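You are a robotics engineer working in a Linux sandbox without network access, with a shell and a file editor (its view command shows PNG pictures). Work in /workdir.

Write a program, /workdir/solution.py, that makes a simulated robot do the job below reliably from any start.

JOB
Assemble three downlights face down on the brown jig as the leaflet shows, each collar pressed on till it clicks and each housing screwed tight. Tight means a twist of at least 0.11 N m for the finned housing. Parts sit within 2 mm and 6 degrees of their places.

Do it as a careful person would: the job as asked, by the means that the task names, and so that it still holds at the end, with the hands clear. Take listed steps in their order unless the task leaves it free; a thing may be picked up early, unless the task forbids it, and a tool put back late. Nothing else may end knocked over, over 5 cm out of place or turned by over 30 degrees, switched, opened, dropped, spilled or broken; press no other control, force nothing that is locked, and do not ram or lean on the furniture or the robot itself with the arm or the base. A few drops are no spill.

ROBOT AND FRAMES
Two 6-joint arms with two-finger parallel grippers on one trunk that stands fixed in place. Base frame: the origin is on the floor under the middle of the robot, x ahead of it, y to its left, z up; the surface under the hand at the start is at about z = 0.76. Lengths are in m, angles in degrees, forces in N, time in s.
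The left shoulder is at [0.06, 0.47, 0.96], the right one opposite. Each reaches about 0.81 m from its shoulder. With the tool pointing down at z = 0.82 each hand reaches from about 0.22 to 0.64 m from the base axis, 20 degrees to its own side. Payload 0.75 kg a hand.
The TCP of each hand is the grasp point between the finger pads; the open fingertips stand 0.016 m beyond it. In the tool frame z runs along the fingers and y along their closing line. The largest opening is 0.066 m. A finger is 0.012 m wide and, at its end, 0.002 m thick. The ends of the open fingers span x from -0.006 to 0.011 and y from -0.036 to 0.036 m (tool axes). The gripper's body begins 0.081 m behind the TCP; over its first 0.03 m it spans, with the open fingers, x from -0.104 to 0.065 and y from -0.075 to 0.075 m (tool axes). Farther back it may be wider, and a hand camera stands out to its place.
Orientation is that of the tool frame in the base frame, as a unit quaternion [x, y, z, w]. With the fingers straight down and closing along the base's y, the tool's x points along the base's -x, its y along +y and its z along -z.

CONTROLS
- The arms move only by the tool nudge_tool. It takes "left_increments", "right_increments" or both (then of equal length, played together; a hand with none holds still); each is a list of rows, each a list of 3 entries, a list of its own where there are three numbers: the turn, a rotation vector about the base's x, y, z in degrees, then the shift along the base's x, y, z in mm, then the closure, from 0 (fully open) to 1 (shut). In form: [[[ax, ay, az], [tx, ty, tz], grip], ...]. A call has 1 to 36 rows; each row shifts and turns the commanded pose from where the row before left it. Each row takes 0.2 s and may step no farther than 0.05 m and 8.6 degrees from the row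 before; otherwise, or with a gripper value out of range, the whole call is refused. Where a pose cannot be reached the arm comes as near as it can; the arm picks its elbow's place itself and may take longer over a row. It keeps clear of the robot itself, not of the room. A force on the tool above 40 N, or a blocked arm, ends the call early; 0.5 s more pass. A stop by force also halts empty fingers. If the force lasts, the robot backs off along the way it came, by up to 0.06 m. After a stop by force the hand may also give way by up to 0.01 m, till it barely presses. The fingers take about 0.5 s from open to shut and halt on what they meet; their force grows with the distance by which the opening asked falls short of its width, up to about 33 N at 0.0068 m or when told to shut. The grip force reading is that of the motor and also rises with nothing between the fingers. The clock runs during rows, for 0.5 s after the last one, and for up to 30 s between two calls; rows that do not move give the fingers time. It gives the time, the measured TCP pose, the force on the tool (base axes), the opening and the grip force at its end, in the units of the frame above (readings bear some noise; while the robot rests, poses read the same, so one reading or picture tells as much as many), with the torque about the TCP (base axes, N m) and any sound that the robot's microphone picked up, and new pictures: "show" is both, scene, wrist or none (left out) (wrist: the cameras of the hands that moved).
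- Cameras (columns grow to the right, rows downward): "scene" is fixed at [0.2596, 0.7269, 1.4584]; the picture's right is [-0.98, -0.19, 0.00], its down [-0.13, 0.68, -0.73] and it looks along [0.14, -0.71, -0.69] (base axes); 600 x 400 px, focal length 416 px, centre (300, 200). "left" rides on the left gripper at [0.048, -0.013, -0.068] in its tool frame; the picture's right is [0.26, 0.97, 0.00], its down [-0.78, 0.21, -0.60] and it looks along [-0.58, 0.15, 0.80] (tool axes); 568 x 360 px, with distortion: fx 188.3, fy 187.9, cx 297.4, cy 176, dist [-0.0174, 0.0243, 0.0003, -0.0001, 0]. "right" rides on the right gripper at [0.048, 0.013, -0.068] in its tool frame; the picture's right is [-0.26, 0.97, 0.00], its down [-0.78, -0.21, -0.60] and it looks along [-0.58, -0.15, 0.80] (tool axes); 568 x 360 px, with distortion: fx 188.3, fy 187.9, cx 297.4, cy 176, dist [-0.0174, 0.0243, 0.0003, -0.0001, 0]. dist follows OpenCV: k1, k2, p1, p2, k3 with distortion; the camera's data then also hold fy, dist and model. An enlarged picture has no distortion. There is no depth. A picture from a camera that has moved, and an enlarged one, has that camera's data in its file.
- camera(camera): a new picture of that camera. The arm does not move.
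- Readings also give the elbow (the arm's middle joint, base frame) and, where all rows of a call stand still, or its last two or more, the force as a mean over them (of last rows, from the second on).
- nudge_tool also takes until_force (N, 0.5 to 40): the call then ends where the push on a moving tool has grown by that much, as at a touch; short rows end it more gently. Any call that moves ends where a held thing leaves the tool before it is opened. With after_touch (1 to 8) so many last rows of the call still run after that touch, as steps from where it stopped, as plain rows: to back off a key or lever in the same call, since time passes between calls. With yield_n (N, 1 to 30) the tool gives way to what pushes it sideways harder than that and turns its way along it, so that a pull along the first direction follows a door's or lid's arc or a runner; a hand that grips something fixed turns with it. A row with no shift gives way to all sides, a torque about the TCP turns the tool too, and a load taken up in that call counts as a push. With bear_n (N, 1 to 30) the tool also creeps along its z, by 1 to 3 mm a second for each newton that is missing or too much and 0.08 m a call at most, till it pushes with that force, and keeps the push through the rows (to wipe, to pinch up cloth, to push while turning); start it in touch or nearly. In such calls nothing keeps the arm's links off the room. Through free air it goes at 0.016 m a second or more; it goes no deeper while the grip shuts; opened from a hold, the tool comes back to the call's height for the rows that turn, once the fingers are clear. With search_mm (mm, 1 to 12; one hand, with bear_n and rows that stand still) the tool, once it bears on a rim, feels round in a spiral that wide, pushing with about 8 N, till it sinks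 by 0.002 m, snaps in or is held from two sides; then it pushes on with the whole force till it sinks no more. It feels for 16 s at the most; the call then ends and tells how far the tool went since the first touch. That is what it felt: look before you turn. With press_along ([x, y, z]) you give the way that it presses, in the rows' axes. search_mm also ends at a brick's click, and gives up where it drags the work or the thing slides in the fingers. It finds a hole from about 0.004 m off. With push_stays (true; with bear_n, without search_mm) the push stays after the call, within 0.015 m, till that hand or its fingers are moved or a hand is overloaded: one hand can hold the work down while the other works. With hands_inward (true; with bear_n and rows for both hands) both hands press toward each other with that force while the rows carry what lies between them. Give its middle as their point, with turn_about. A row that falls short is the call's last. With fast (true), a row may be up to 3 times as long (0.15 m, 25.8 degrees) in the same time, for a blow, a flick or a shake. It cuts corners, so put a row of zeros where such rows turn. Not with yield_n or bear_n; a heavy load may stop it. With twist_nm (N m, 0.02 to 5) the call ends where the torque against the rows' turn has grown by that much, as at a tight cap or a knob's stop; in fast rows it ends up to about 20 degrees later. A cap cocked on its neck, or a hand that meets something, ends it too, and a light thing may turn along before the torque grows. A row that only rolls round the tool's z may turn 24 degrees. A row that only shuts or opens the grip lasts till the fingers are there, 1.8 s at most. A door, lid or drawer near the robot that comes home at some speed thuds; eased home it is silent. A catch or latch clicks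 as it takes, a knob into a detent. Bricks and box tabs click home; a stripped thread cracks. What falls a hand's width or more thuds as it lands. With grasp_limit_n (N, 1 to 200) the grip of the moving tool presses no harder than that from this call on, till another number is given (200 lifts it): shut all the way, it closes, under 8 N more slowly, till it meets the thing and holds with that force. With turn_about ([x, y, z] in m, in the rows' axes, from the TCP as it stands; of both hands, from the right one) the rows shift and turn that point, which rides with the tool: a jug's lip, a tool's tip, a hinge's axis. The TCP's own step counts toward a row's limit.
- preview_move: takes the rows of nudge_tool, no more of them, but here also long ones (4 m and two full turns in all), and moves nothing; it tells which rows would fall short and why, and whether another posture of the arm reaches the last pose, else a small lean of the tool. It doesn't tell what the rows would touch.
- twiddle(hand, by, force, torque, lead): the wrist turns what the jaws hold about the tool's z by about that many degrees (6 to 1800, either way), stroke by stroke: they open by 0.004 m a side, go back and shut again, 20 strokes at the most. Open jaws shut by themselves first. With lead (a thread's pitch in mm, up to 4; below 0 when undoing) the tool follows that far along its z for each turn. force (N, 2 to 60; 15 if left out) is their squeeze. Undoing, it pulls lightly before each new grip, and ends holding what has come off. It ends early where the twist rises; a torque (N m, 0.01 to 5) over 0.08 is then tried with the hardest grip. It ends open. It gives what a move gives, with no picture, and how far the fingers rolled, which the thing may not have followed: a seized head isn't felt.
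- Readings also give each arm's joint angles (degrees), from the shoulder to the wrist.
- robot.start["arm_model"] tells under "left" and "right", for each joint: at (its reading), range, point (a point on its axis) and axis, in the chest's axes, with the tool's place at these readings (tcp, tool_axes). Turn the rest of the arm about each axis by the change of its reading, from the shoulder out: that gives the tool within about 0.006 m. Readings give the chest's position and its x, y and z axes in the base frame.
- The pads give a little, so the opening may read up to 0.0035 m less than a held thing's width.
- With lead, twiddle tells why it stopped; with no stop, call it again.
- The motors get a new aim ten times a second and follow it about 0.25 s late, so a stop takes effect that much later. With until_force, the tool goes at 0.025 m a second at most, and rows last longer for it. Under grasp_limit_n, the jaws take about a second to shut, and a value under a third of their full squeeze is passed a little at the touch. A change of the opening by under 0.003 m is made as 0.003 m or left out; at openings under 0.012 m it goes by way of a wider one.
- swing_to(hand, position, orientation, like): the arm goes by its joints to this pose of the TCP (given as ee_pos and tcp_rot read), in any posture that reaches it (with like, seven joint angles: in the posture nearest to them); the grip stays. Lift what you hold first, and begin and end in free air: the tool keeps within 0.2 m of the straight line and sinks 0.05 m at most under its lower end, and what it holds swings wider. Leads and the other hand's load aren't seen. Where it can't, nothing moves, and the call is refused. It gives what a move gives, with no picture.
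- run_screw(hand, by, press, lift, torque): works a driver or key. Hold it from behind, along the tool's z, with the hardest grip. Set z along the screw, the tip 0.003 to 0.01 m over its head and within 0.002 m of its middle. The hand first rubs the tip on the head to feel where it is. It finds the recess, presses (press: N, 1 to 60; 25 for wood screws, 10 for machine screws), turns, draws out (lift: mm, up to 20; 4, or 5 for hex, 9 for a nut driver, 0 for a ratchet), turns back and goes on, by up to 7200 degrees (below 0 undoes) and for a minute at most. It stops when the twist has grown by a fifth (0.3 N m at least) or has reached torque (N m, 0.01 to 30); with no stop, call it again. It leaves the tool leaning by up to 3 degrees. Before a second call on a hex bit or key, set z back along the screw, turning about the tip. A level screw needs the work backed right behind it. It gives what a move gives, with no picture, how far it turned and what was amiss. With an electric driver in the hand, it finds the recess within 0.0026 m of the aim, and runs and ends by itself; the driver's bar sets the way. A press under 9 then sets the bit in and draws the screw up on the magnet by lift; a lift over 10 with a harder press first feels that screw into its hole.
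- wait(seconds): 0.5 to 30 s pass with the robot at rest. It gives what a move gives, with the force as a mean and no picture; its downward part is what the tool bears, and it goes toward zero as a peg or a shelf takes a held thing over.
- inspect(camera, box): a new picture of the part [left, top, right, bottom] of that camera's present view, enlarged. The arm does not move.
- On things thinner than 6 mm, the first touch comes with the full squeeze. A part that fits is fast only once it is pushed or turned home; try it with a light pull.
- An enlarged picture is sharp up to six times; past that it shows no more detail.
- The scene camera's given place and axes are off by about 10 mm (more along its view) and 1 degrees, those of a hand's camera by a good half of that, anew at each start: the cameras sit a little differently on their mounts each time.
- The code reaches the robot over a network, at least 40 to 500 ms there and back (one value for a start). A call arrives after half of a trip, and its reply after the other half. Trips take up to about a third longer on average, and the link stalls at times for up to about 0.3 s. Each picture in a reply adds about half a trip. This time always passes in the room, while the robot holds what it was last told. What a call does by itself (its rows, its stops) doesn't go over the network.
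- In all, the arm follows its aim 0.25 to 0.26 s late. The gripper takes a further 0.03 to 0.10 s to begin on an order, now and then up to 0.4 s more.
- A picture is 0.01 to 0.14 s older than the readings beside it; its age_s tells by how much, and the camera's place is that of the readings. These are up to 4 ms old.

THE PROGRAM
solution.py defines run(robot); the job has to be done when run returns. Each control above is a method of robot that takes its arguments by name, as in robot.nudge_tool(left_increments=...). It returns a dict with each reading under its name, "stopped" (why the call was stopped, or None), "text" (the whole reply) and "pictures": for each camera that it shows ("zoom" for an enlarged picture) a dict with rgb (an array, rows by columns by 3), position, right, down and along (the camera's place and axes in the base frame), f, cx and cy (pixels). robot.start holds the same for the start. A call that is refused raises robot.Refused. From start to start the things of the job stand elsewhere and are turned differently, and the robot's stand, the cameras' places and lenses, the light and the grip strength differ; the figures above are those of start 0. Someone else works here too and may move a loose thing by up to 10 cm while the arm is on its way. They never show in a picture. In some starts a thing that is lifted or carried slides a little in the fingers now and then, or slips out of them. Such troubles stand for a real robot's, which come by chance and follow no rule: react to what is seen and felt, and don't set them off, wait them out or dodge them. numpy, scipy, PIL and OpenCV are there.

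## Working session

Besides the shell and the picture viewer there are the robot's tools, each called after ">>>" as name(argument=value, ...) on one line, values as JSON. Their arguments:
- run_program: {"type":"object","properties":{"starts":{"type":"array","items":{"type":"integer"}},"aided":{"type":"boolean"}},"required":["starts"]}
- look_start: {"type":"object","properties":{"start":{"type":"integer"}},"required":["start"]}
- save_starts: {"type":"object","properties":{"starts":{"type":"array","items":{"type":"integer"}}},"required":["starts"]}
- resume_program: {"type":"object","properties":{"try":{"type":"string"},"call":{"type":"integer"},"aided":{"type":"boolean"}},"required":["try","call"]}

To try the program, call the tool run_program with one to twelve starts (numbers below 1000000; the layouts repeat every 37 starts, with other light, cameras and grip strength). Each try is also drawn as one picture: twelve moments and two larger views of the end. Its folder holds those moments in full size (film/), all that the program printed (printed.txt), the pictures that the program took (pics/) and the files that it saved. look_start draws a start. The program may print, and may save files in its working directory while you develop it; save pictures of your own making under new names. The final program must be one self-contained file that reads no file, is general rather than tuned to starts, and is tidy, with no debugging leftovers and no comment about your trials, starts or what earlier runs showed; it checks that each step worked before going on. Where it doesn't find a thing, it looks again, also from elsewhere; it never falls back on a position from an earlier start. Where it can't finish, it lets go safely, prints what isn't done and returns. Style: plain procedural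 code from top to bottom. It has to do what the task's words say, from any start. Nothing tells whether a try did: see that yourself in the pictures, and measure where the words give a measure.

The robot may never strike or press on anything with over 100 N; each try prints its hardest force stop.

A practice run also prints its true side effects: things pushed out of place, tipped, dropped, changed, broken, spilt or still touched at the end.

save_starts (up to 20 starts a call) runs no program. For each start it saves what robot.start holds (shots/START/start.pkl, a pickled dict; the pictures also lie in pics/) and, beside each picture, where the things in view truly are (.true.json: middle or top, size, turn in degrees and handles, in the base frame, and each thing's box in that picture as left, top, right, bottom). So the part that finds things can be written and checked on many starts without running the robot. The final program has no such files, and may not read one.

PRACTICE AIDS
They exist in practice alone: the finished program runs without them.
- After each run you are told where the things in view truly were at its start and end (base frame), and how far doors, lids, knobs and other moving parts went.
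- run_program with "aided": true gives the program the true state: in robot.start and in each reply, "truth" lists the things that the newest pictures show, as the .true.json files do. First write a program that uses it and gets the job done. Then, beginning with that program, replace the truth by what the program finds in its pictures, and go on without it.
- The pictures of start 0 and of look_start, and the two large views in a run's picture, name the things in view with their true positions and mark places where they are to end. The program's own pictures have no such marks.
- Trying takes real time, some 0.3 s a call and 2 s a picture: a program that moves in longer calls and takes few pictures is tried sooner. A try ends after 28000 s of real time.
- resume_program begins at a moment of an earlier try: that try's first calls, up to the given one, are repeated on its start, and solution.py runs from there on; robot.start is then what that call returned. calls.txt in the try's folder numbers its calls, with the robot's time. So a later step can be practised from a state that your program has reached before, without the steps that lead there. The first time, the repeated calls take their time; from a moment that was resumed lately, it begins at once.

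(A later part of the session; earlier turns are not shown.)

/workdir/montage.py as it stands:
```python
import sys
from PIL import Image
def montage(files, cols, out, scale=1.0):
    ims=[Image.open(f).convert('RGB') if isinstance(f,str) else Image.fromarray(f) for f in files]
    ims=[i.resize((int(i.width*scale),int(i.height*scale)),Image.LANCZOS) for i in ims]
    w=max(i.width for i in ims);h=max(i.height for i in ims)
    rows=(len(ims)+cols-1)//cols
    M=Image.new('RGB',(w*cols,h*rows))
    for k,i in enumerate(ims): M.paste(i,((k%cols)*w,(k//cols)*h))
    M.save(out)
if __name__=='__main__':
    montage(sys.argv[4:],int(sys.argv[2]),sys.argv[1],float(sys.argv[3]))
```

View /workdir/v/a.png

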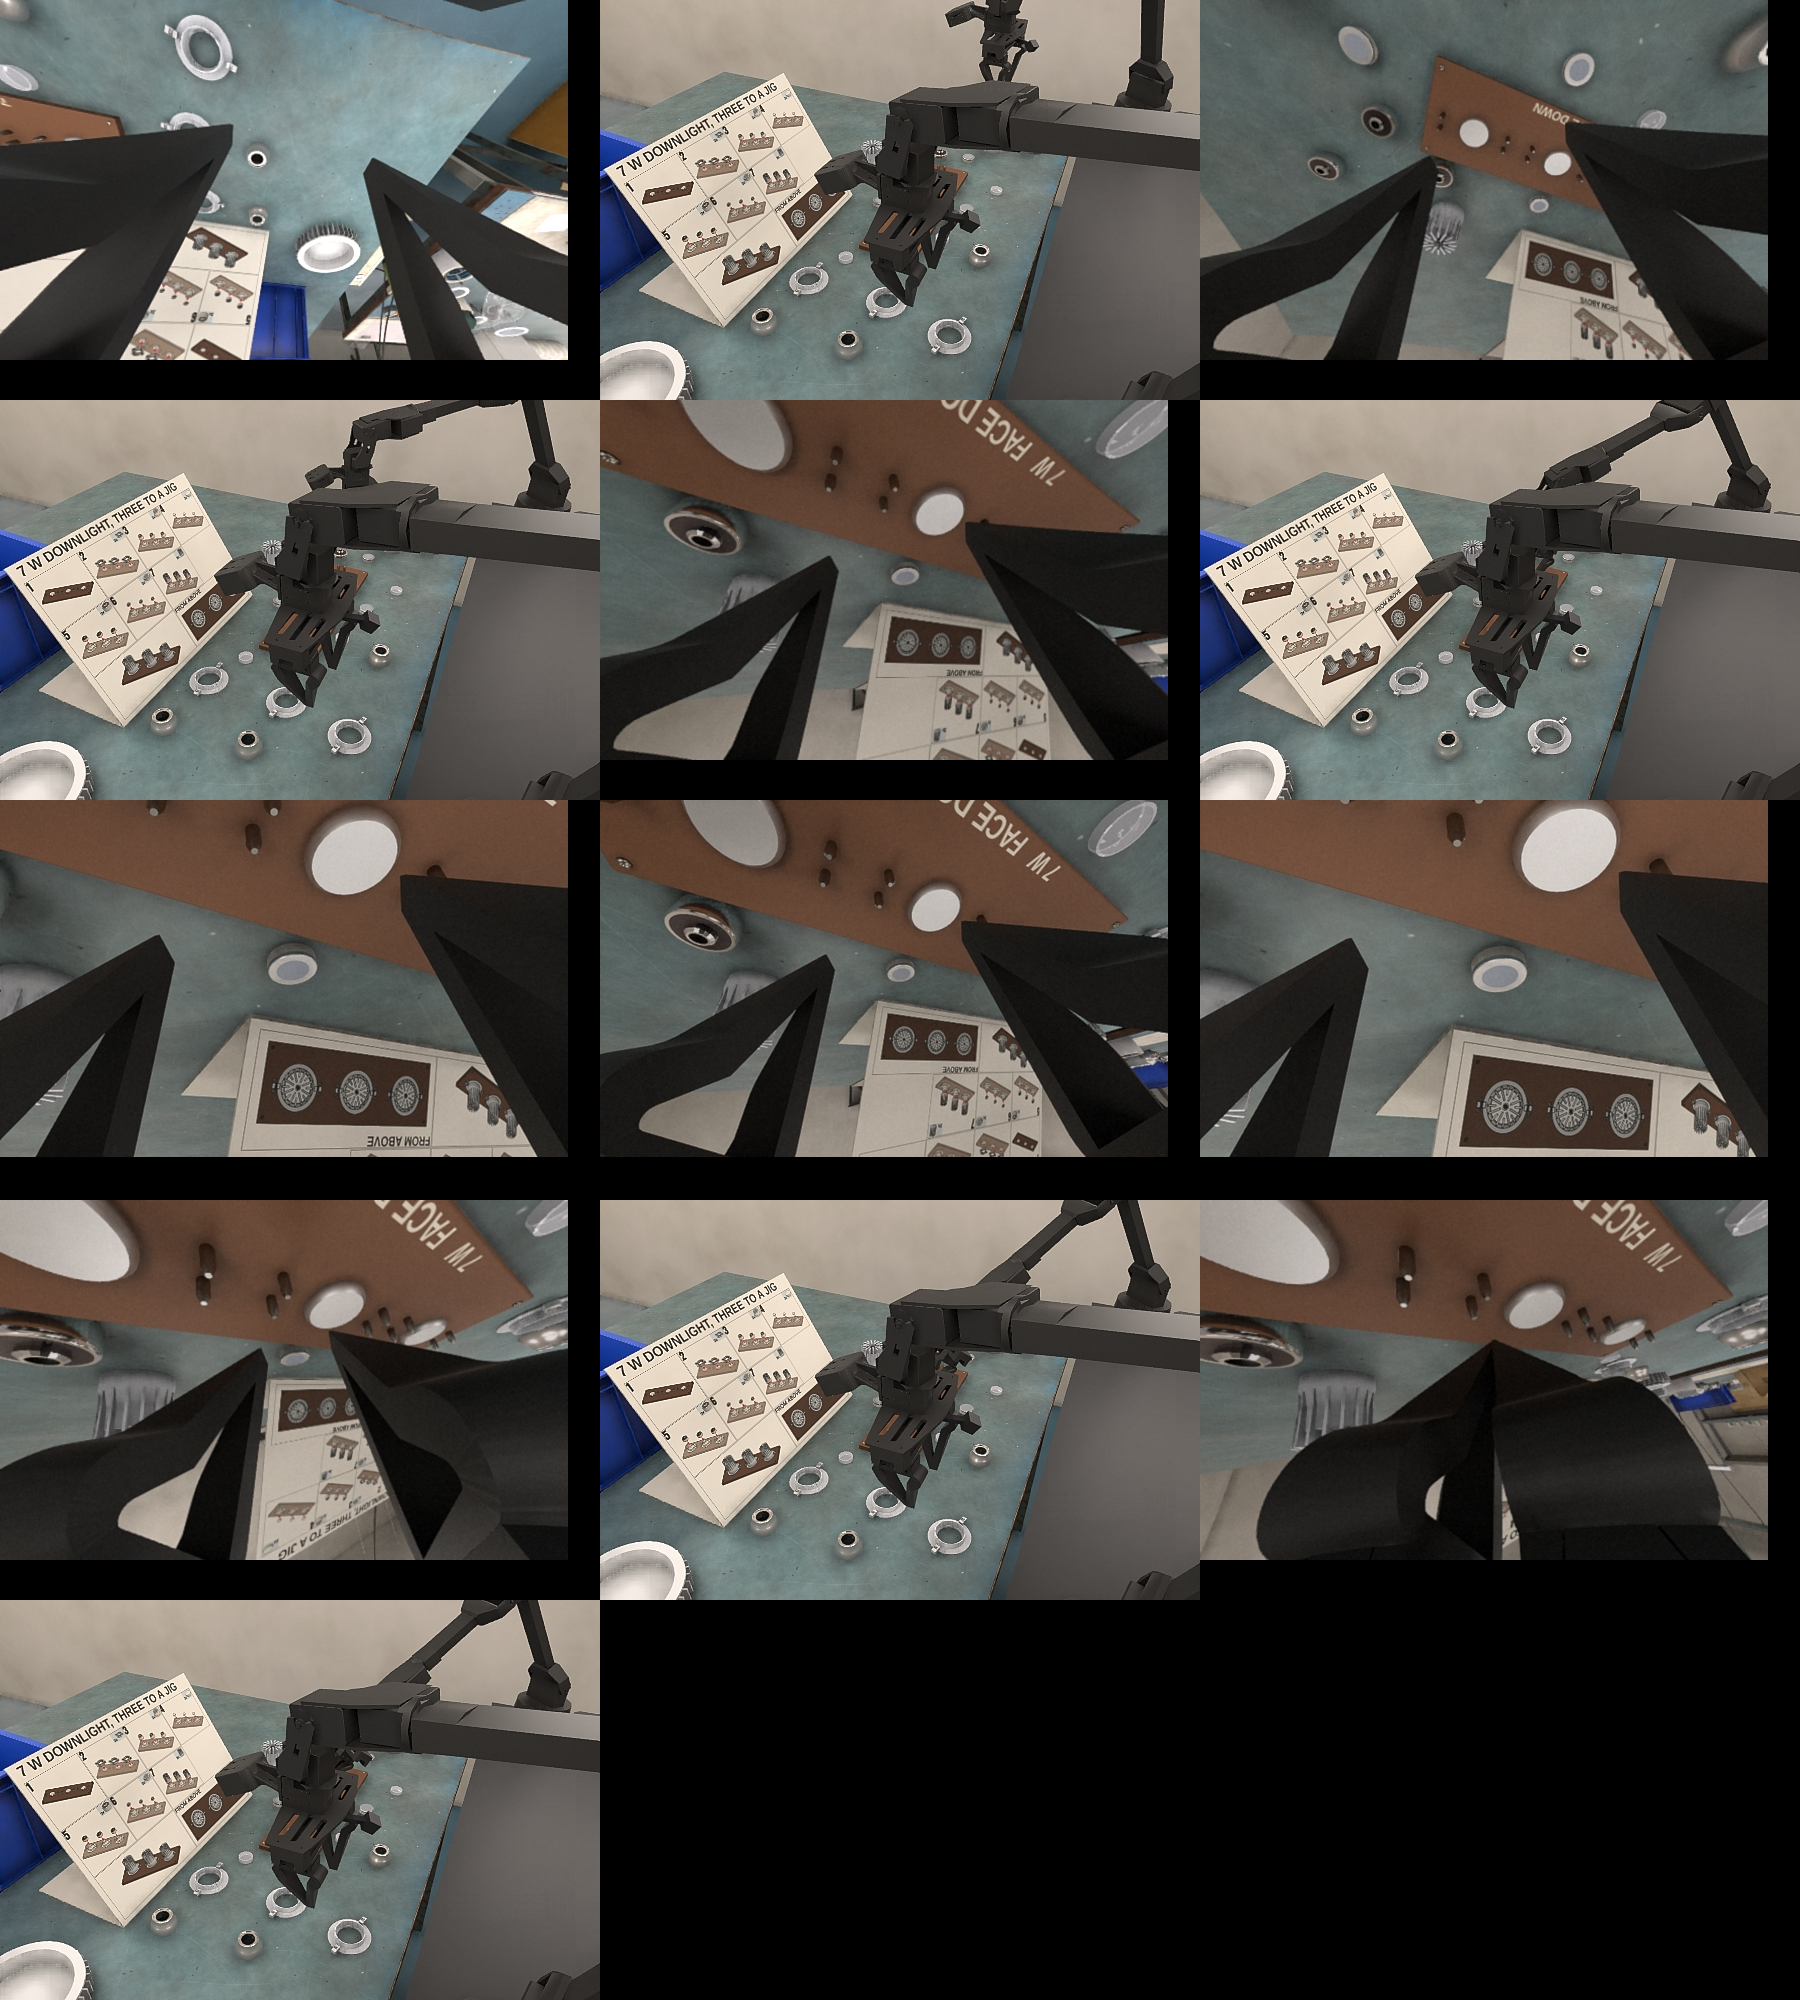

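```bash
cd /workdir; cat > kin.py <<'E'
import numpy as np
from scipy.spatial.transform import Rotation as Rot
SHOULDER={'left':np.array([0.06,0.47,0.96]),'right':np.array([0.06,-0.47,0.96])}
UPPER,FORE,HAND=0.3058,0.300,0.1998
def rx(a): c,s=np.cos(a),np.sin(a); return np.array([[1,0,0],[0,c,-s],[0,s,c]])
def ry(a): c,s=np.cos(a),np.sin(a); return np.array([[c,0,s],[0,1,0],[-s,0,c]])
def rz(a): c,s=np.cos(a),np.sin(a); return np.array([[c,-s,0],[s,c,0],[0,0,1]])
def fk(h,q,jac=False):
    R1=rz(q[0]); R2=R1@ry(q[1]); R3=R2@ry(q[2]); R4=R3@rz(q[3]); R5=R4@ry(q[4]); R6=R5@rz(q[5])
    s=SHOULDER[h]; e=s+UPPER*R2[:,2]; w=e+FORE*R3[:,2]; p=w+HAND*R6[:,2]
    if not jac: return p,R6
    ax=np.array([R1[:,2],R1[:,1],R1[:,1],R3[:,2],R4[:,1],R6[:,2]])
    return np.hstack([np.cross(ax,p-np.array([s,s,e,w,w,w])),ax]).T
def ik(h,p,R):
    w=p-HAND*R[:,2]-SHOULDER[h]
    d=np.linalg.norm(w)
    c=(d*d-UPPER**2-FORE**2)/(2*UPPER*FORE)
    if abs(c)>1: return None
    q0=np.arctan2(w[1],w[0]); q2=np.arccos(c)
    q1=np.arctan2(np.hypot(w[0],w[1]),w[2])-np.arctan2(FORE*np.sin(q2),UPPER+FORE*c)
    M=(rz(q0)@ry(q1+q2)).T@R
    return np.array([q0,q1,q2,np.arctan2(M[1,2],M[0,2]),np.arccos(np.clip(M[2,2],-1,1)),np.arctan2(M[2,1],-M[2,0])])
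def tool(az,pitch):
    return rz(np.radians(az))@ry(np.radians(180-pitch))
E
cat > t2.py <<'E'
from kin import *
import pickle,json,glob
np.set_printoptions(precision=3,suppress=True,linewidth=200)
for s in range(4):
    d=pickle.load(open(f'shots/{s}/start.pkl','rb'))
    for h in ('left','right'):
        q=ik(h,np.array(d[h+'_ee_pos']),Rot.from_quat(d[h+'_tcp_rot']).as_matrix())
        print(h,np.degrees(q),d['arm_model'][h]['at'])
sz={}
for s in range(20):
    seen={}
    for f in glob.glob(f'shots/{s}/pics/*.true.json'):
        for t in json.load(open(f))['things']:
            seen[(t['name'],tuple(t['centre']))]=t; sz.setdefault(t['name'],set()).add(tuple(t['size']))
    print(s,[(k[0][-4:],round(min(np.hypot(k[1][0]-.06,k[1][1]-y) for y in (.47,-.47)),3)) for k in seen if min(np.hypot(k[1][0]-.06,k[1][1]-y) for y in (.47,-.47))>0.59])
print(sz)
E
python3 t2.py
cat kin.py > solution.py; cat >> solution.py <<'E'
import pickle
def run(robot):
    r=robot.start; log=[]
    cmd={h:(np.array(r[h+'_ee_pos']),Rot.from_quat(r[h+'_tcp_rot']).as_matrix()) for h in ('left','right')}
    def rec(h,r,tag):
        log.append((tag,h,cmd[h],{k:v for k,v in r.items() if k not in('pictures','truth')}))
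    def go(h,p,R,g=0,tag='',**k):
        p0,R0=cmd[h]; d=np.array(p)-p0; w=Rot.from_matrix(R@R0.T).as_rotvec(degrees=True)
        n=int(max(1,np.ceil(np.linalg.norm(d)/0.03),np.ceil(np.linalg.norm(w)/6)))
        r=robot.nudge_tool(**{h+'_increments':[[list(w/n),list(d/n*1000),g]]*n},**k)
        cmd[h]=(np.array(p,float),R); rec(h,r,tag)
        return r
    def swing(h,p,R):
        r=robot.swing_to(hand=h,position=list(p),orientation=list(Rot.from_matrix(R).as_quat()))
        cmd[h]=(np.array(p,float),R); rec(h,r,'swing'); return r
    swing('left',[0.3,0.4,1.0],tool(0,0))
    for P,R in (([0.42,-0.12,0.92],tool(40,0)),([0.52,0.0,0.9],tool(45,25))):
        swing('right',P,R)
        for k in range(4): rec('right',robot.wait(seconds=1+3*k),'wait')
        q0=ik('right',np.array(P),R)
        for j in range(6):
            for a in (0.5,1,1.5,2,2.5,2,1.5,1,0.5,0,-0.5,-1,-1.5,-2,-1,0):
                q=q0.copy(); q[j]+=np.radians(a)
                go('right',*fk('right',q),tag=f'j{j}')
    pickle.dump(log,open('log.pkl','wb'))
E
```

```text
left [-41.276  21.23   74.407   0.141  85.246 -41.06 ] [41.25, 10.03, 0.0, 85.61, -0.05, 85.29, 41.03]
right [60.199 23.62  61.236 -0.104 96.01  59.845] [60.19, 12.37, 0.0, 72.49, -0.03, 96.0, 59.84]
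left [-40.357  17.565  70.423  -0.007  92.907 -40.128] [40.38, 6.34, 0.0, 81.7, -0.03, 92.91, 40.18]
right [55.414 43.616 43.332 -0.145 94.067 55.176] [55.4, 32.45, 0.0, 54.48, -0.03, 94.12, 55.09]
left [-40.366  17.268  69.586   0.066  93.953 -40.247] [40.34, 6.1, 0.0, 80.78, -0.04, 94.02, 40.16]
right [51.88  26.836 62.359 -0.065 91.628 51.65 ] [51.87, 15.62, 0.0, 73.57, 0.01, 91.69, 51.59]
left [-61.171  32.566  48.042  -0.013 100.316 -60.944] [61.18, 21.32, 0.0, 59.32, -0.02, 100.27, 60.9]
right [50.299 19.012 62.966  0.059 98.668 50.078] [50.27, 7.83, 0.0, 74.21, 0.16, 98.67, 50.03]
0 [('dule', np.float64(0.681)), ('llar', np.float64(0.636)), ('llar', np.float64(0.631))]
1 []
2 [('sing', np.float64(0.597))]
3 [('dule', np.float64(0.694)), ('bowl', np.float64(0.626)), ('sing', np.float64(0.613)), ('llar', np.float64(0.638))]
4 [('dule', np.float64(0.665)), ('llar', np.float64(0.62))]
5 [('ring', np.float64(0.624)), ('llar', np.float64(0.605))]
6 [('ring', np.float64(0.608)), ('llar', np.float64(0.629)), ('sing', np.float64(0.681))]
7 [('dule', np.float64(0.686)), ('sing', np.float64(0.706))]
8 [('bowl', np.float64(0.602)), ('bowl', np.float64(0.67))]
9 [('llar', np.float64(0.602))]
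10 [('dule', np.float64(0.726)), ('sing', np.float64(0.66))]
11 [('llar', np.float64(0.722)), ('llar', np.float64(0.601))]
12 [('sing', np.float64(0.634))]
13 [('dule', np.float64(0.625)), ('bowl', np.float64(0.614)), ('sing', np.float64(0.691))]
14 [('dule', np.float64(0.665)), ('sing', np.float64(0.687))]
15 [('dule', np.float64(0.676))]
16 []
17 []
18 [('bowl', np.float64(0.615)), ('sing', np.float64(0.595)), ('llar', np.float64(0.64)), ('sing', np.float64(0.661))]
19 [('dule', np.float64(0.647)), ('dule', np.float64(0.623))]
{'trim ring': {(0.088, 0.07, 0.013)}, 'small bowl': {(0.044, 0.044, 0.026)}, 'led module': {(0.03, 0.029, 0.01)}, 'spot lens': {(0.027, 0.026, 0.01)}, 'small collar': {(0.038, 0.038, 0.023)}, 'finned housing': {(0.057, 0.057, 0.062)}}
```

>>> run_program(starts=[15], aided=true)

```text
start 15: the program ran to its end; ended at 201 s after 203 calls; force stops 0; side effects: none; picture: runs/005_start15/film.png
truly, at the start (base frame, m): trim ring middle [0.289, 0.279, 0.766], turned 74.0 degrees; small bowl middle [0.296, 0.081, 0.773], turned 134.0 degrees; led module middle [0.552, -0.006, 0.765], turned 39.0 degrees; trim ring middle [0.412, 0.255, 0.766], turned -102.0 degrees; small bowl middle [0.425, 0.366, 0.773], turned -161.0 degrees; spot lens middle [0.382, 0.054, 0.765], turned -64.0 degrees; led module middle [0.367, -0.06, 0.765], turned 172.0 degrees; trim ring middle [0.563, 0.266, 0.766], turned -89.0 degrees; small bowl middle [0.573, 0.383, 0.773], turned -26.0 degrees; spot lens middle [0.327, -0.159, 0.765], turned -34.0 degrees; led module middle [0.43, -0.274, 0.765], turned -158.0 degrees; small collar middle [0.549, -0.166, 0.771], turned -20.0 degrees; finned housing middle [0.289, -0.4, 0.791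], turned 50.0 degrees; small collar middle [0.595, -0.317, 0.771], turned 66.0 degrees; finned housing middle [0.388, -0.356, 0.791], turned -172.0 degrees; small collar middle [0.499, -0.25, 0.771], turned -84.0 degrees
truly, at the end (base frame, m): trim ring middle [0.289, 0.279, 0.766], turned 74.0 degrees; small bowl middle [0.296, 0.081, 0.773], turned 134.0 degrees; led module middle [0.552, -0.006, 0.765], turned 39.0 degrees; trim ring middle [0.412, 0.255, 0.766], turned -102.0 degrees; small bowl middle [0.425, 0.366, 0.773], turned -161.0 degrees; led module middle [0.367, -0.06, 0.765], turned 172.0 degrees; trim ring middle [0.563, 0.266, 0.766], turned -89.0 degrees; small bowl middle [0.573, 0.383, 0.773], turned -26.0 degrees; spot lens middle [0.327, -0.159, 0.765], turned -34.0 degrees; led module middle [0.43, -0.274, 0.765], turned -158.0 degrees; small collar middle [0.549, -0.166, 0.771], turned -20.0 degrees; finned housing middle [0.388, -0.356, 0.791], turned -172.0 degrees; small collar middle [0.499, -0.25, 0.771], turned -84.0 degrees; finned housing middle [0.636, -0.139, 0.791], turned -79.0 degrees; downlight leaflet middle [0.72, 0.204, 0.893], turned -91.0 degrees
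```

```bash
cd /workdir; cat > t3.py <<'E'
from kin import *
import pickle
np.set_printoptions(precision=2,suppress=True,linewidth=200)
log=pickle.load(open('runs/005_start15/log.pkl','rb'))
E=[];T=[]
for i,(tag,h,(p,R),r) in enumerate(log):
    if h!='right':continue
    qc=ik(h,p,R); q=ik(h,np.array(r[h+'_ee_pos']),Rot.from_quat(r[h+'_tcp_rot']).as_matrix())
    a=np.array(r[h+'_joint angles']); qa=np.array([a[0],a[1]+11.25,a[3]-11.25,-a[4],a[5],a[6]])
    tau=fk(h,q,True).T@np.r_[r[h+'_contact_force'],r[h+'_ft_torque']]
    E.append(np.degrees(qc-q));T.append(tau)
    if i<70 or tag in('wait','swing') : print(tag,r['clock'],np.degrees(qc-q),tau)
    elif i<105 and tag in ('j4','j5'): print(tag,np.degrees(qc-q),tau)
E=np.array(E);T=np.array(T)
for j in range(6):
    c=np.polyfit(np.radians(E[:,j]),T[:,j],1);print(j,c,np.std(T[:,j]-np.polyval(c,np.radians(E[:,j]))),E[:,j].min(),E[:,j].max())
E
python3 t3.py
```

```text
swing 3.0 [-0.12 -0.19 -0.15  0.02 -0.18 -0.39] [-0.04 -1.2  -0.93  0.07 -0.05  0.01]
wait 4.5 [-0.19 -0.36 -0.08  0.23 -0.16 -0.47] [-0.31 -1.09 -0.66 -0.07  0.1   0.03]
wait 9.1 [-0.17 -0.45 -0.11  0.18 -0.15 -0.44] [ 0.16 -0.46  0.17  0.09  0.48  0.01]
wait 16.6 [-0.15 -0.49 -0.31  0.14 -0.01 -0.41] [ 0.53 -0.47 -0.02  0.3   0.27  0.03]
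wait 27.2 [-0.13 -0.66 -0.29  0.19 -0.02 -0.4 ] [-0.33 -0.33  0.09 -0.08  0.25  0.04]
j0 27.9 [ 0.27 -0.6  -0.37  0.09  0.05 -0.01] [-0.07 -0.58 -0.91 -0.11 -0.34 -0.02]
j0 28.7 [ 0.27 -0.62 -0.56  0.09  0.26 -0.04] [-0.14 -0.83 -1.51 -0.08 -0.69  0.  ]
j0 29.4 [ 0.14 -0.64 -0.59  0.08  0.31 -0.05] [-0.42 -0.48 -0.89 -0.22 -0.4  -0.02]
j0 30.2 [ 0.14 -0.7  -0.48  0.18  0.21 -0.06] [ 0.3  -1.02 -1.02  0.01 -0.27 -0.03]
j0 30.9 [ 0.09 -0.73 -0.45  0.13  0.11 -0.14] [-0.27  0.02  0.27 -0.2   0.15 -0.03]
j0 31.8 [-0.17 -0.75 -0.41  0.13  0.08  0.11] [ 0.34 -0.17 -0.58  0.15 -0.41  0.03]
j0 32.6 [-0.17 -0.64 -0.6   0.19  0.28  0.13] [-0.1  -0.43 -0.21 -0.07  0.04  0.03]
j0 33.4 [-0.27 -0.7  -0.51  0.14  0.14  0.07] [ 0.11 -0.04  0.17  0.01  0.14 -0.04]
j0 34.2 [-0.21 -0.67 -0.53  0.14  0.14 -0.03] [-0.52 -0.47 -0.73 -0.24 -0.33 -0.01]
j0 35.0 [-0.18 -0.73 -0.5   0.15  0.16  0.03] [ 0.01 -0.57 -0.36 -0.02  0.04 -0.01]
j0 35.7 [-0.26 -0.65 -0.65  0.15  0.23 -0.02] [-0.3   0.27  0.63 -0.18  0.33  0.  ]
j0 36.5 [-0.2  -0.59 -0.72  0.05  0.29  0.05] [-0.42  0.77  1.78 -0.23  0.96 -0.02]
j0 37.2 [-0.15 -0.63 -0.69  0.06  0.29  0.12] [ 0.1  -0.07  0.41  0.01  0.33  0.  ]
j0 38.0 [-0.08 -0.61 -0.72 -0.05  0.35  0.21] [-0.67 -0.06  0.2  -0.31  0.15  0.01]
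j0 38.8 [ 0.26 -0.6  -0.74 -0.16  0.41  0.09] [ 0.15 -0.19  0.19 -0.03  0.18 -0.03]
j0 39.5 [ 0.07 -0.7  -0.55 -0.    0.12 -0.05] [-0.16  0.09  1.05 -0.12  0.75 -0.01]
j1 40.3 [ 0.08 -0.37 -0.53 -0.04 -0.09  0.07] [-0.53  0.49  2.03 -0.18  1.29  0.01]
j1 41.0 [ 0.04 -0.47 -0.43  0.09 -0.15  0.01] [-0.2   0.18  2.19  0.    1.7  -0.01]
j1 41.8 [ 0.07 -0.34 -0.55  0.05 -0.02 -0.06] [ 0.05 -0.21  1.02  0.1   0.96 -0.02]
j1 42.5 [ 0.05 -0.21 -0.56  0.06  0.1  -0.19] [-0.22 -0.16  1.12  0.04  1.03  0.04]
j1 43.3 [ 0.02 -0.51 -0.51  0.15 -0.06 -0.25] [0.17 0.87 2.69 0.07 1.69 0.  ]
j1 44.0 [ 0.02 -1.05 -0.38  0.15 -0.15 -0.25] [-0.46  0.62  0.6  -0.19  0.27 -0.04]
j1 44.8 [ 0.02 -1.55 -0.37 -0.02  0.04 -0.21] [-0.27  0.27 -1.27 -0.21 -1.05 -0.04]
j1 45.7 [ 0.03 -1.99 -0.42 -0.07 -0.07 -0.18] [-0.1   0.9  -0.67 -0.12 -0.89  0.01]
j1 46.4 [ 0.05 -2.4  -0.34 -0.08  0.01 -0.17] [ 0.18  1.88  0.03 -0.01 -1.02 -0.01]
j1 47.3 [ 0.03 -2.08 -0.34 -0.05 -0.19 -0.19] [-0.15  0.45 -1.64  0.01 -1.45 -0.  ]
j1 48.0 [ 0.04 -2.08 -0.32 -0.02 -0.1  -0.19] [ 0.55  0.47 -1.72  0.28 -1.49  0.04]
j1 48.8 [ 0.06 -2.34 -0.26 -0.08 -0.25 -0.15] [ 0.25  1.69  0.05  0.05 -0.93 -0.01]
j1 49.6 [ 0.   -2.12 -0.21  0.04 -0.19 -0.24] [-0.17  0.78 -1.65 -0.02 -1.76 -0.01]
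j1 50.3 [ 0.01 -1.91 -0.24  0.01 -0.11 -0.22] [-0.11 -0.44 -3.09  0.02 -2.22  0.06]
j1 51.1 [ 0.03 -0.77 -0.43 -0.05  0.1  -0.19] [ 0.17 -0.34 -0.68 -0.02 -0.47 -0.05]
j1 51.8 [ 0.04 -0.31 -0.52 -0.12  0.01 -0.2 ] [ 0.01  0.63  1.8  -0.01  1.05 -0.02]
j2 52.6 [ 0.   -0.41 -0.53 -0.01  0.31 -0.37] [ 0.15 -0.82 -1.43  0.04 -0.63  0.02]
j2 53.6 [ 0.03 -0.43 -0.31 -0.04  0.25 -0.19] [-0.2  -0.71 -0.21 -0.02  0.13  0.02]
j2 54.3 [-0.04 -0.45  0.08  0.12  0.18 -0.19] [ 0.07 -1.38 -1.19 -0.03 -0.42 -0.03]
j2 55.1 [ 0.04 -0.56 -0.07 -0.05  0.01 -0.08] [-0.2  -1.82 -1.72 -0.08 -0.41  0.01]
j2 55.8 [-0.05 -0.45  0.04  0.11  0.09 -0.2 ] [ 0.25 -1.05 -0.88  0.06 -0.32 -0.04]
j2 56.6 [ 0.   -0.46 -0.55 -0.14  0.17  0.06] [ 0.46 -1.06 -1.25  0.18 -0.38  0.04]
j2 57.4 [ 0.02 -0.51 -0.53 -0.09 -0.18  0.07] [ 0.14 -0.11  0.93  0.04  0.93  0.01]
j2 58.1 [-0.06 -0.47 -0.74 -0.01 -0.05 -0.07] [-0.07  1.27  3.17  0.01  1.84  0.04]
j2 58.9 [-0.04 -0.57 -0.69 -0.02 -0.25 -0.05] [-0.16  1.24  2.86 -0.05  1.75 -0.  ]
j2 59.6 [-0.01 -0.55 -0.79  0.01 -0.05 -0.03] [-0.02 -0.03  1.05  0.06  1.03  0.03]
j2 60.4 [-0.02 -0.57 -0.62  0.09 -0.23 -0.06] [-0.21  0.49  1.79 -0.05  1.29 -0.01]
j2 61.1 [-0.01 -0.5  -0.67  0.01 -0.08 -0.02] [ 0.4   0.63  2.54  0.2   1.73 -0.  ]
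j2 61.9 [ 0.01 -0.48 -0.76 -0.01 -0.01 -0.  ] [-0.01  0.97  2.84 -0.02  1.86 -0.02]
j2 62.7 [-0.04 -0.57 -0.5   0.12 -0.11 -0.08] [ 0.23  1.01  3.11  0.1   1.99 -0.02]
j2 63.4 [ 0.   -0.63 -0.53  0.05  0.26 -0.02] [-0.34 -1.16 -1.97 -0.12 -0.96 -0.05]
j2 64.2 [-0.02 -0.76  0.14  0.08 -0.04 -0.05] [-0.17 -1.43 -1.64 -0.11 -0.72 -0.02]
j3 64.9 [-0.01 -0.68 -0.08  0.32  0.09  0.02] [-0.15 -1.08 -1.19 -0.12 -0.48 -0.01]
j3 65.7 [-0.03 -0.63 -0.31  0.14  0.19  0.15] [-0.02 -0.65 -1.37 -0.05 -0.75  0.  ]
j3 66.5 [-0.01 -0.68 -0.27 -0.04  0.12  0.1 ] [-0.01 -0.54 -1.59 -0.08 -0.98 -0.05]
j3 67.2 [-0.01 -0.74 -0.22  0.41  0.02 -0.04] [-0.17 -0.71 -1.39 -0.08 -0.71  0.  ]
j3 68.0 [-0.01 -0.65 -0.43  0.28  0.16  0.1 ] [0.38 0.1  0.83 0.08 0.5  0.  ]
j3 68.7 [-0.01 -0.73 -0.31 -0.01  0.03  0.09] [ 0.26 -0.05  0.06  0.14  0.02 -0.01]
j3 69.5 [ 0.04 -0.68 -0.35 -0.35  0.08  0.11] [ 0.22 -0.7  -0.61  0.17 -0.18 -0.01]
j3 70.2 [ 0.01 -0.66 -0.43 -0.11  0.07 -0.12] [ 0.64 -0.59 -0.08  0.27  0.16 -0.01]
j3 71.0 [ 0.01 -0.67 -0.42 -0.35  0.08 -0.03] [-0.22 -0.71 -0.89  0.   -0.41  0.02]
j3 71.8 [-0.04 -0.74 -0.3  -0.38 -0.05 -0.08] [ 0.14 -0.19  0.69  0.14  0.56  0.02]
j3 72.5 [ 0.06 -0.72 -0.33 -0.61 -0.03 -0.04] [-0.13  0.18  0.9   0.    0.61 -0.  ]
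j3 73.3 [ 0.01 -0.7  -0.38 -0.01  0.14  0.03] [ 0.21 -1.03 -1.93  0.15 -0.97  0.03]
j3 74.0 [ 0.04 -0.72 -0.38 -0.3   0.08  0.12] [ 0.03 -0.61 -0.21  0.04  0.02 -0.04]
j3 74.8 [ 0.01 -0.78 -0.29 -0.59 -0.06  0.05] [ 0.23 -0.26  0.51  0.15  0.45 -0.02]
j3 75.5 [-0.   -0.72 -0.37  0.15 -0.05 -0.01] [-0.19 -0.85 -0.52 -0.12  0.06  0.02]
j3 76.3 [ 0.   -0.7  -0.42  0.15  0.04  0.21] [ 0.22 -0.69 -0.42  0.01  0.11  0.  ]
j4 [ 0.02 -0.61 -0.57 -0.15  0.24  0.19] [0.09 0.68 1.42 0.02 0.68 0.02]
j4 [ 0.02 -0.78 -0.31 -0.11 -0.12  0.18] [ 0.1   0.25  1.44  0.06  0.92 -0.  ]
j4 [-0.01 -0.78 -0.34  0.02 -0.14  0.12] [0.4  0.67 1.76 0.24 1.02 0.01]
j4 [ 0.01 -0.77 -0.47 -0.03  0.37  0.15] [-0.32 -0.64 -1.82 -0.08 -1.12  0.01]
j4 [ 0.05 -0.78 -0.46 -0.1   0.15  0.2 ] [-0.03  0.16  0.45  0.05  0.14 -0.03]
j4 [ 0.01 -0.71 -0.57 -0.01 -0.11  0.15] [-0.03  0.1   0.27  0.01  0.32 -0.01]
j4 [ 0.01 -0.74 -0.52 -0.01 -0.63  0.15] [ 0.26  1.05  2.33  0.13  1.53 -0.  ]
j4 [-0.01 -0.72 -0.5  -0.1  -0.25  0.14] [ 0.18 -0.17  0.16  0.02  0.38 -0.01]
j4 [-0.01 -0.79 -0.4  -0.02 -0.32  0.13] [0.3  0.13 0.83 0.16 0.79 0.03]
j4 [ 0.01 -0.8  -0.38  0.06 -0.1   0.13] [-0.28 -0.84 -1.14 -0.03 -0.4   0.02]
j4 [ 0.02 -0.79 -0.4  -0.   -0.44  0.15] [ 0.02 -0.65  0.02  0.04  0.49  0.01]
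j4 [ 0.02 -0.79 -0.42 -0.14 -0.1   0.19] [ 0.37  0.08 -0.12  0.08  0.02 -0.01]
j4 [ 0.   -0.77 -0.45 -0.1  -0.48  0.16] [-0.14  0.38  1.66 -0.03  1.33  0.03]
j4 [-0.01 -0.81 -0.35  0.04 -0.48  0.22] [0.37 1.04 1.96 0.24 1.24 0.06]
j4 [ 0.02 -0.81 -0.37 -0.05  0.07  0.27] [-0.18  0.74  1.72  0.01  0.95  0.03]
j4 [-0.01 -0.78 -0.43  0.08  0.54  0.21] [-0.27 -0.32 -0.52 -0.03 -0.42 -0.01]
j5 [ 0.01 -0.82 -0.38 -0.11  0.12  0.52] [-0.36  0.23  1.03 -0.2   0.63 -0.06]
j5 [-0.01 -0.8  -0.41  0.14  0.14  0.11] [-0.14 -0.3  -0.03 -0.06  0.03 -0.01]
j5 [ 0.03 -0.84 -0.34 -0.02  0.05  0.33] [ 0.32 -0.09 -0.65  0.06 -0.47 -0.02]
j5 [ 0.03 -0.83 -0.38 -0.02  0.08  0.57] [-0.38 -0.39 -0.81 -0.23 -0.46 -0.06]
j5 [ 0.02 -0.82 -0.42 -0.03  0.11  0.34] [ 0.27 -0.55 -0.8   0.01 -0.36 -0.04]
j5 [ 0.01 -0.81 -0.44 -0.03  0.12 -0.17] [ 0.19 -0.49 -0.8   0.04 -0.41  0.  ]
j5 [ 0.05 -0.78 -0.51 -0.13  0.21 -0.14] [-0.19 -0.69 -0.86 -0.16 -0.34 -0.01]
j5 [ 0.04 -0.77 -0.55 -0.12  0.24 -0.14] [ 0.25 -0.61 -0.88  0.04 -0.43  0.01]
j5 [ 0.04 -0.77 -0.55 -0.12  0.23 -0.02] [0.61 0.27 0.79 0.2  0.45 0.01]
j5 [ 0.04 -0.77 -0.55 -0.11  0.23 -0.16] [0.32 0.6  1.51 0.1  0.82 0.03]
j5 [ 0.07 -0.74 -0.57 -0.21  0.28 -0.03] [ 0.13  0.19  1.26 -0.05  0.85  0.01]
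j5 [ 0.03 -0.78 -0.51 -0.1   0.21 -0.24] [ 0.11 -0.55 -0.27 -0.04  0.04 -0.01]
j5 [ 0.02 -0.77 -0.55 -0.1   0.23 -0.09] [ 0.03  0.31  1.31 -0.07  0.81 -0.03]
j5 [ 0.03 -0.79 -0.49  0.07  0.   -0.26] [-0.47  1.14  2.56 -0.1   1.42  0.02]
j5 [ 0.03 -0.8  -0.45  0.07 -0.02  0.38] [-0.06  0.47  1.46 -0.11  0.86 -0.05]
j5 [ 0.02 -0.82 -0.43  0.06 -0.04  0.5 ] [-0.15  0.2   1.39 -0.12  0.94  0.  ]
swing 102.1 [ 0.02 -0.5  -0.81  0.09 -0.62 -0.26] [-0.39  1.05  3.07  0.02  2.84  0.06]
wait 103.7 [ 0.02 -0.47 -0.87  0.08 -0.34 -0.25] [0.11 1.28 2.86 0.1  2.49 0.04]
wait 108.2 [-0.   -0.52 -0.72  0.13 -0.31 -0.24] [-0.38  0.61  2.02 -0.04  1.93  0.04]
wait 115.8 [ 0.02 -0.69 -0.48  0.   -0.34 -0.18] [-0.21  0.8   1.71 -0.02  1.46 -0.  ]
wait 126.3 [-0.04 -0.88 -0.25  0.12 -0.43 -0.16] [-0.5  -0.14  0.54 -0.11  0.67  0.06]
0 [8.08 0.01] 0.29238847908043375 -0.28429427978450483 0.27375595487541643
1 [-26.05  -0.44] 0.9748252000589795 -2.9993712278008657 -0.18892835673090363
2 [-7.27  0.07] 1.7116779534259408 -1.4753462994386426 0.6571905725323345
3 [-5.04  0.  ] 0.11035755497477133 -0.6116944460654345 0.6025323669501172
4 [-88.98   0.13] 1.1854238987300991 -0.8970263820935868 0.8141691726616237
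5 [-1.13 -0.  ] 0.027657518677419588 -0.47319707478066336 0.568018116533098
```

```bash
cd /workdir; cat > devlib.py <<'E'
import pickle
class Dev:
    def __init__(s,robot):
        s.robot=robot; s.r=robot.start; s.log=[]; s.shots=[]
        s.cmd={h:(np.array(s.r[h+'_ee_pos']),Rot.from_quat(s.r[h+'_tcp_rot']).as_matrix()) for h in ('left','right')}
        s.g={'left':0,'right':0}
    def rec(s,h,r,tag):
        s.r=r; s.log.append((tag,h,s.cmd[h],{k:v for k,v in r.items() if k not in('pictures','truth')}))
    def rows(s,h,poses,tag='',**k):
        rows=[]
        for p,R in poses:
            p0,R0=s.cmd[h]
            rows.append([list(Rot.from_matrix(R@R0.T).as_rotvec(degrees=True)),list((p-p0)*1000),s.g[h]]); s.cmd[h]=(p,R)
        for i in range(0,len(rows),36):
            r=s.robot.nudge_tool(**{h+'_increments':rows[i:i+36]},**k)
        s.rec(h,r,tag); return r
    def goq(s,h,p,R,tag='',**k):
        q0=ik(h,*s.cmd[h]); q1=ik(h,np.array(p,float),R)
        n=int(max(1,np.abs(np.degrees(q1-q0)).sum()/8,np.linalg.norm(s.cmd[h][0]-p)/0.03))+1
        return s.rows(h,[fk(h,q0+(q1-q0)*(i+1)/n) for i in range(n)],tag,**k)
    def go(s,h,p,R,tag='',step=0.03,**k):
        p0,R0=s.cmd[h]; d=np.array(p)-p0; w=Rot.from_matrix(R@R0.T).as_rotvec()
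        n=int(max(1,np.ceil(np.linalg.norm(d)/step),np.ceil(np.degrees(np.linalg.norm(w))/7)))
        return s.rows(h,[(p0+d*(i+1)/n,Rot.from_rotvec(w*(i+1)/n).as_matrix()@R0) for i in range(n)],tag,**k)
    def shot(s,h,tag,box=None):
        r=s.robot.inspect(camera=h,box=box or [0,0,568,360])
        s.shots.append((tag,h,r['pictures']['zoom'],s.cmd.get(h),{k:v for k,v in s.r.items() if k not in('pictures','truth')}))
    def save(s):
        pickle.dump((s.log,s.shots),open('log.pkl','wb'))
E
cat kin.py devlib.py > solution.py; cat >> solution.py <<'E'
def run(robot):
    D=Dev(robot); rng=np.random.default_rng(0)
    park={'left':([0.25,0.5,1.05],tool(10,0)),'right':([0.25,-0.5,1.05],tool(-10,0))}
    for h in park: D.goq(h,*park[h])
    for c in ([286,300],[247,342],[246,258],[273,155],[310,165],[279,200],[294,235],[315,205],[335,175],[380,250],[400,140],[350,335],[210,280],[165,320]):
        D.shot('scene','scene',[c[0]-48,c[1]-32,c[0]+48,c[1]+32])
    for h in ('right','left'):
        n=0
        while n<26:
            p=np.array([rng.uniform(0.40,0.52),rng.uniform(-0.13,0.10),rng.uniform(0.87,0.93)])
            d=p-SHOULDER[h]; az=np.degrees(np.arctan2(d[1],d[0]))+rng.uniform(-35,35)
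            R=tool(az,rng.uniform(0,30))@rz(np.radians(rng.choice([0,0,0,90,-90,150,-150])+rng.uniform(-10,10)))
            q=ik(h,p,R)
            if q is None or q[2]<0.4 or abs(q[5])>2.9 or abs(q[3])>1.2: continue
            n+=1
            D.goq(h,p,R)
            D.rec(h,robot.wait(seconds=0.5),'w')
            D.shot(h,'cal')
        D.goq(h,*park[h])
    D.save()
E
```

```text
(no output)
```

>>> run_program(starts=[15], aided=true)

```text
start 15: the program ran to its end; ended at 366 s after 180 calls; force stops 0; side effects: none; picture: runs/006_start15/film.png
truly, at the start (base frame, m): trim ring middle [0.289, 0.279, 0.766], turned 74.0 degrees; small bowl middle [0.296, 0.081, 0.773], turned 134.0 degrees; led module middle [0.552, -0.006, 0.765], turned 39.0 degrees; trim ring middle [0.412, 0.255, 0.766], turned -102.0 degrees; small bowl middle [0.425, 0.366, 0.773], turned -161.0 degrees; spot lens middle [0.382, 0.054, 0.765], turned -64.0 degrees; led module middle [0.367, -0.06, 0.765], turned 172.0 degrees; trim ring middle [0.563, 0.266, 0.766], turned -89.0 degrees; small bowl middle [0.573, 0.383, 0.773], turned -26.0 degrees; spot lens middle [0.327, -0.159, 0.765], turned -34.0 degrees; led module middle [0.43, -0.274, 0.765], turned -158.0 degrees; small collar middle [0.549, -0.166, 0.771], turned -20.0 degrees; finned housing middle [0.289, -0.4, 0.791], turned 50.0 degrees; small collar middle [0.595, -0.317, 0.771], turned 66.0 degrees; finned housing middle [0.388, -0.356, 0.791], turned -172.0 degrees; small collar middle [0.499, -0.25, 0.771], turned -84.0 degrees
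truly, at the end (base frame, m): trim ring middle [0.289, 0.279, 0.766], turned 74.0 degrees; small bowl middle [0.296, 0.081, 0.773], turned 134.0 degrees; led module middle [0.552, -0.006, 0.765], turned 39.0 degrees; trim ring middle [0.412, 0.255, 0.766], turned -102.0 degrees; small bowl middle [0.425, 0.366, 0.773], turned -161.0 degrees; spot lens middle [0.382, 0.054, 0.765], turned -64.0 degrees; led module middle [0.367, -0.06, 0.765], turned 172.0 degrees; trim ring middle [0.563, 0.266, 0.766], turned -89.0 degrees; small bowl middle [0.573, 0.383, 0.773], turned -26.0 degrees; spot lens middle [0.327, -0.159, 0.765], turned -34.0 degrees; led module middle [0.43, -0.274, 0.765], turned -158.0 degrees; small collar middle [0.549, -0.166, 0.771], turned -20.0 degrees; finned housing middle [0.289, -0.4, 0.791], turned 50.0 degrees; small collar middle [0.595, -0.317, 0.771], turned 66.0 degrees; finned housing middle [0.388, -0.356, 0.791], turned -172.0 degrees; small collar middle [0.499, -0.25, 0.771], turned -84.0 degrees
```

```bash
cd /workdir; d=$(ls -d runs/* | tail -1); python3 montage.py v/a.png 5 0.66 $(ls $d/pics/*zoom.png | tail -52 | head -30)
```

```text
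(no output)
```

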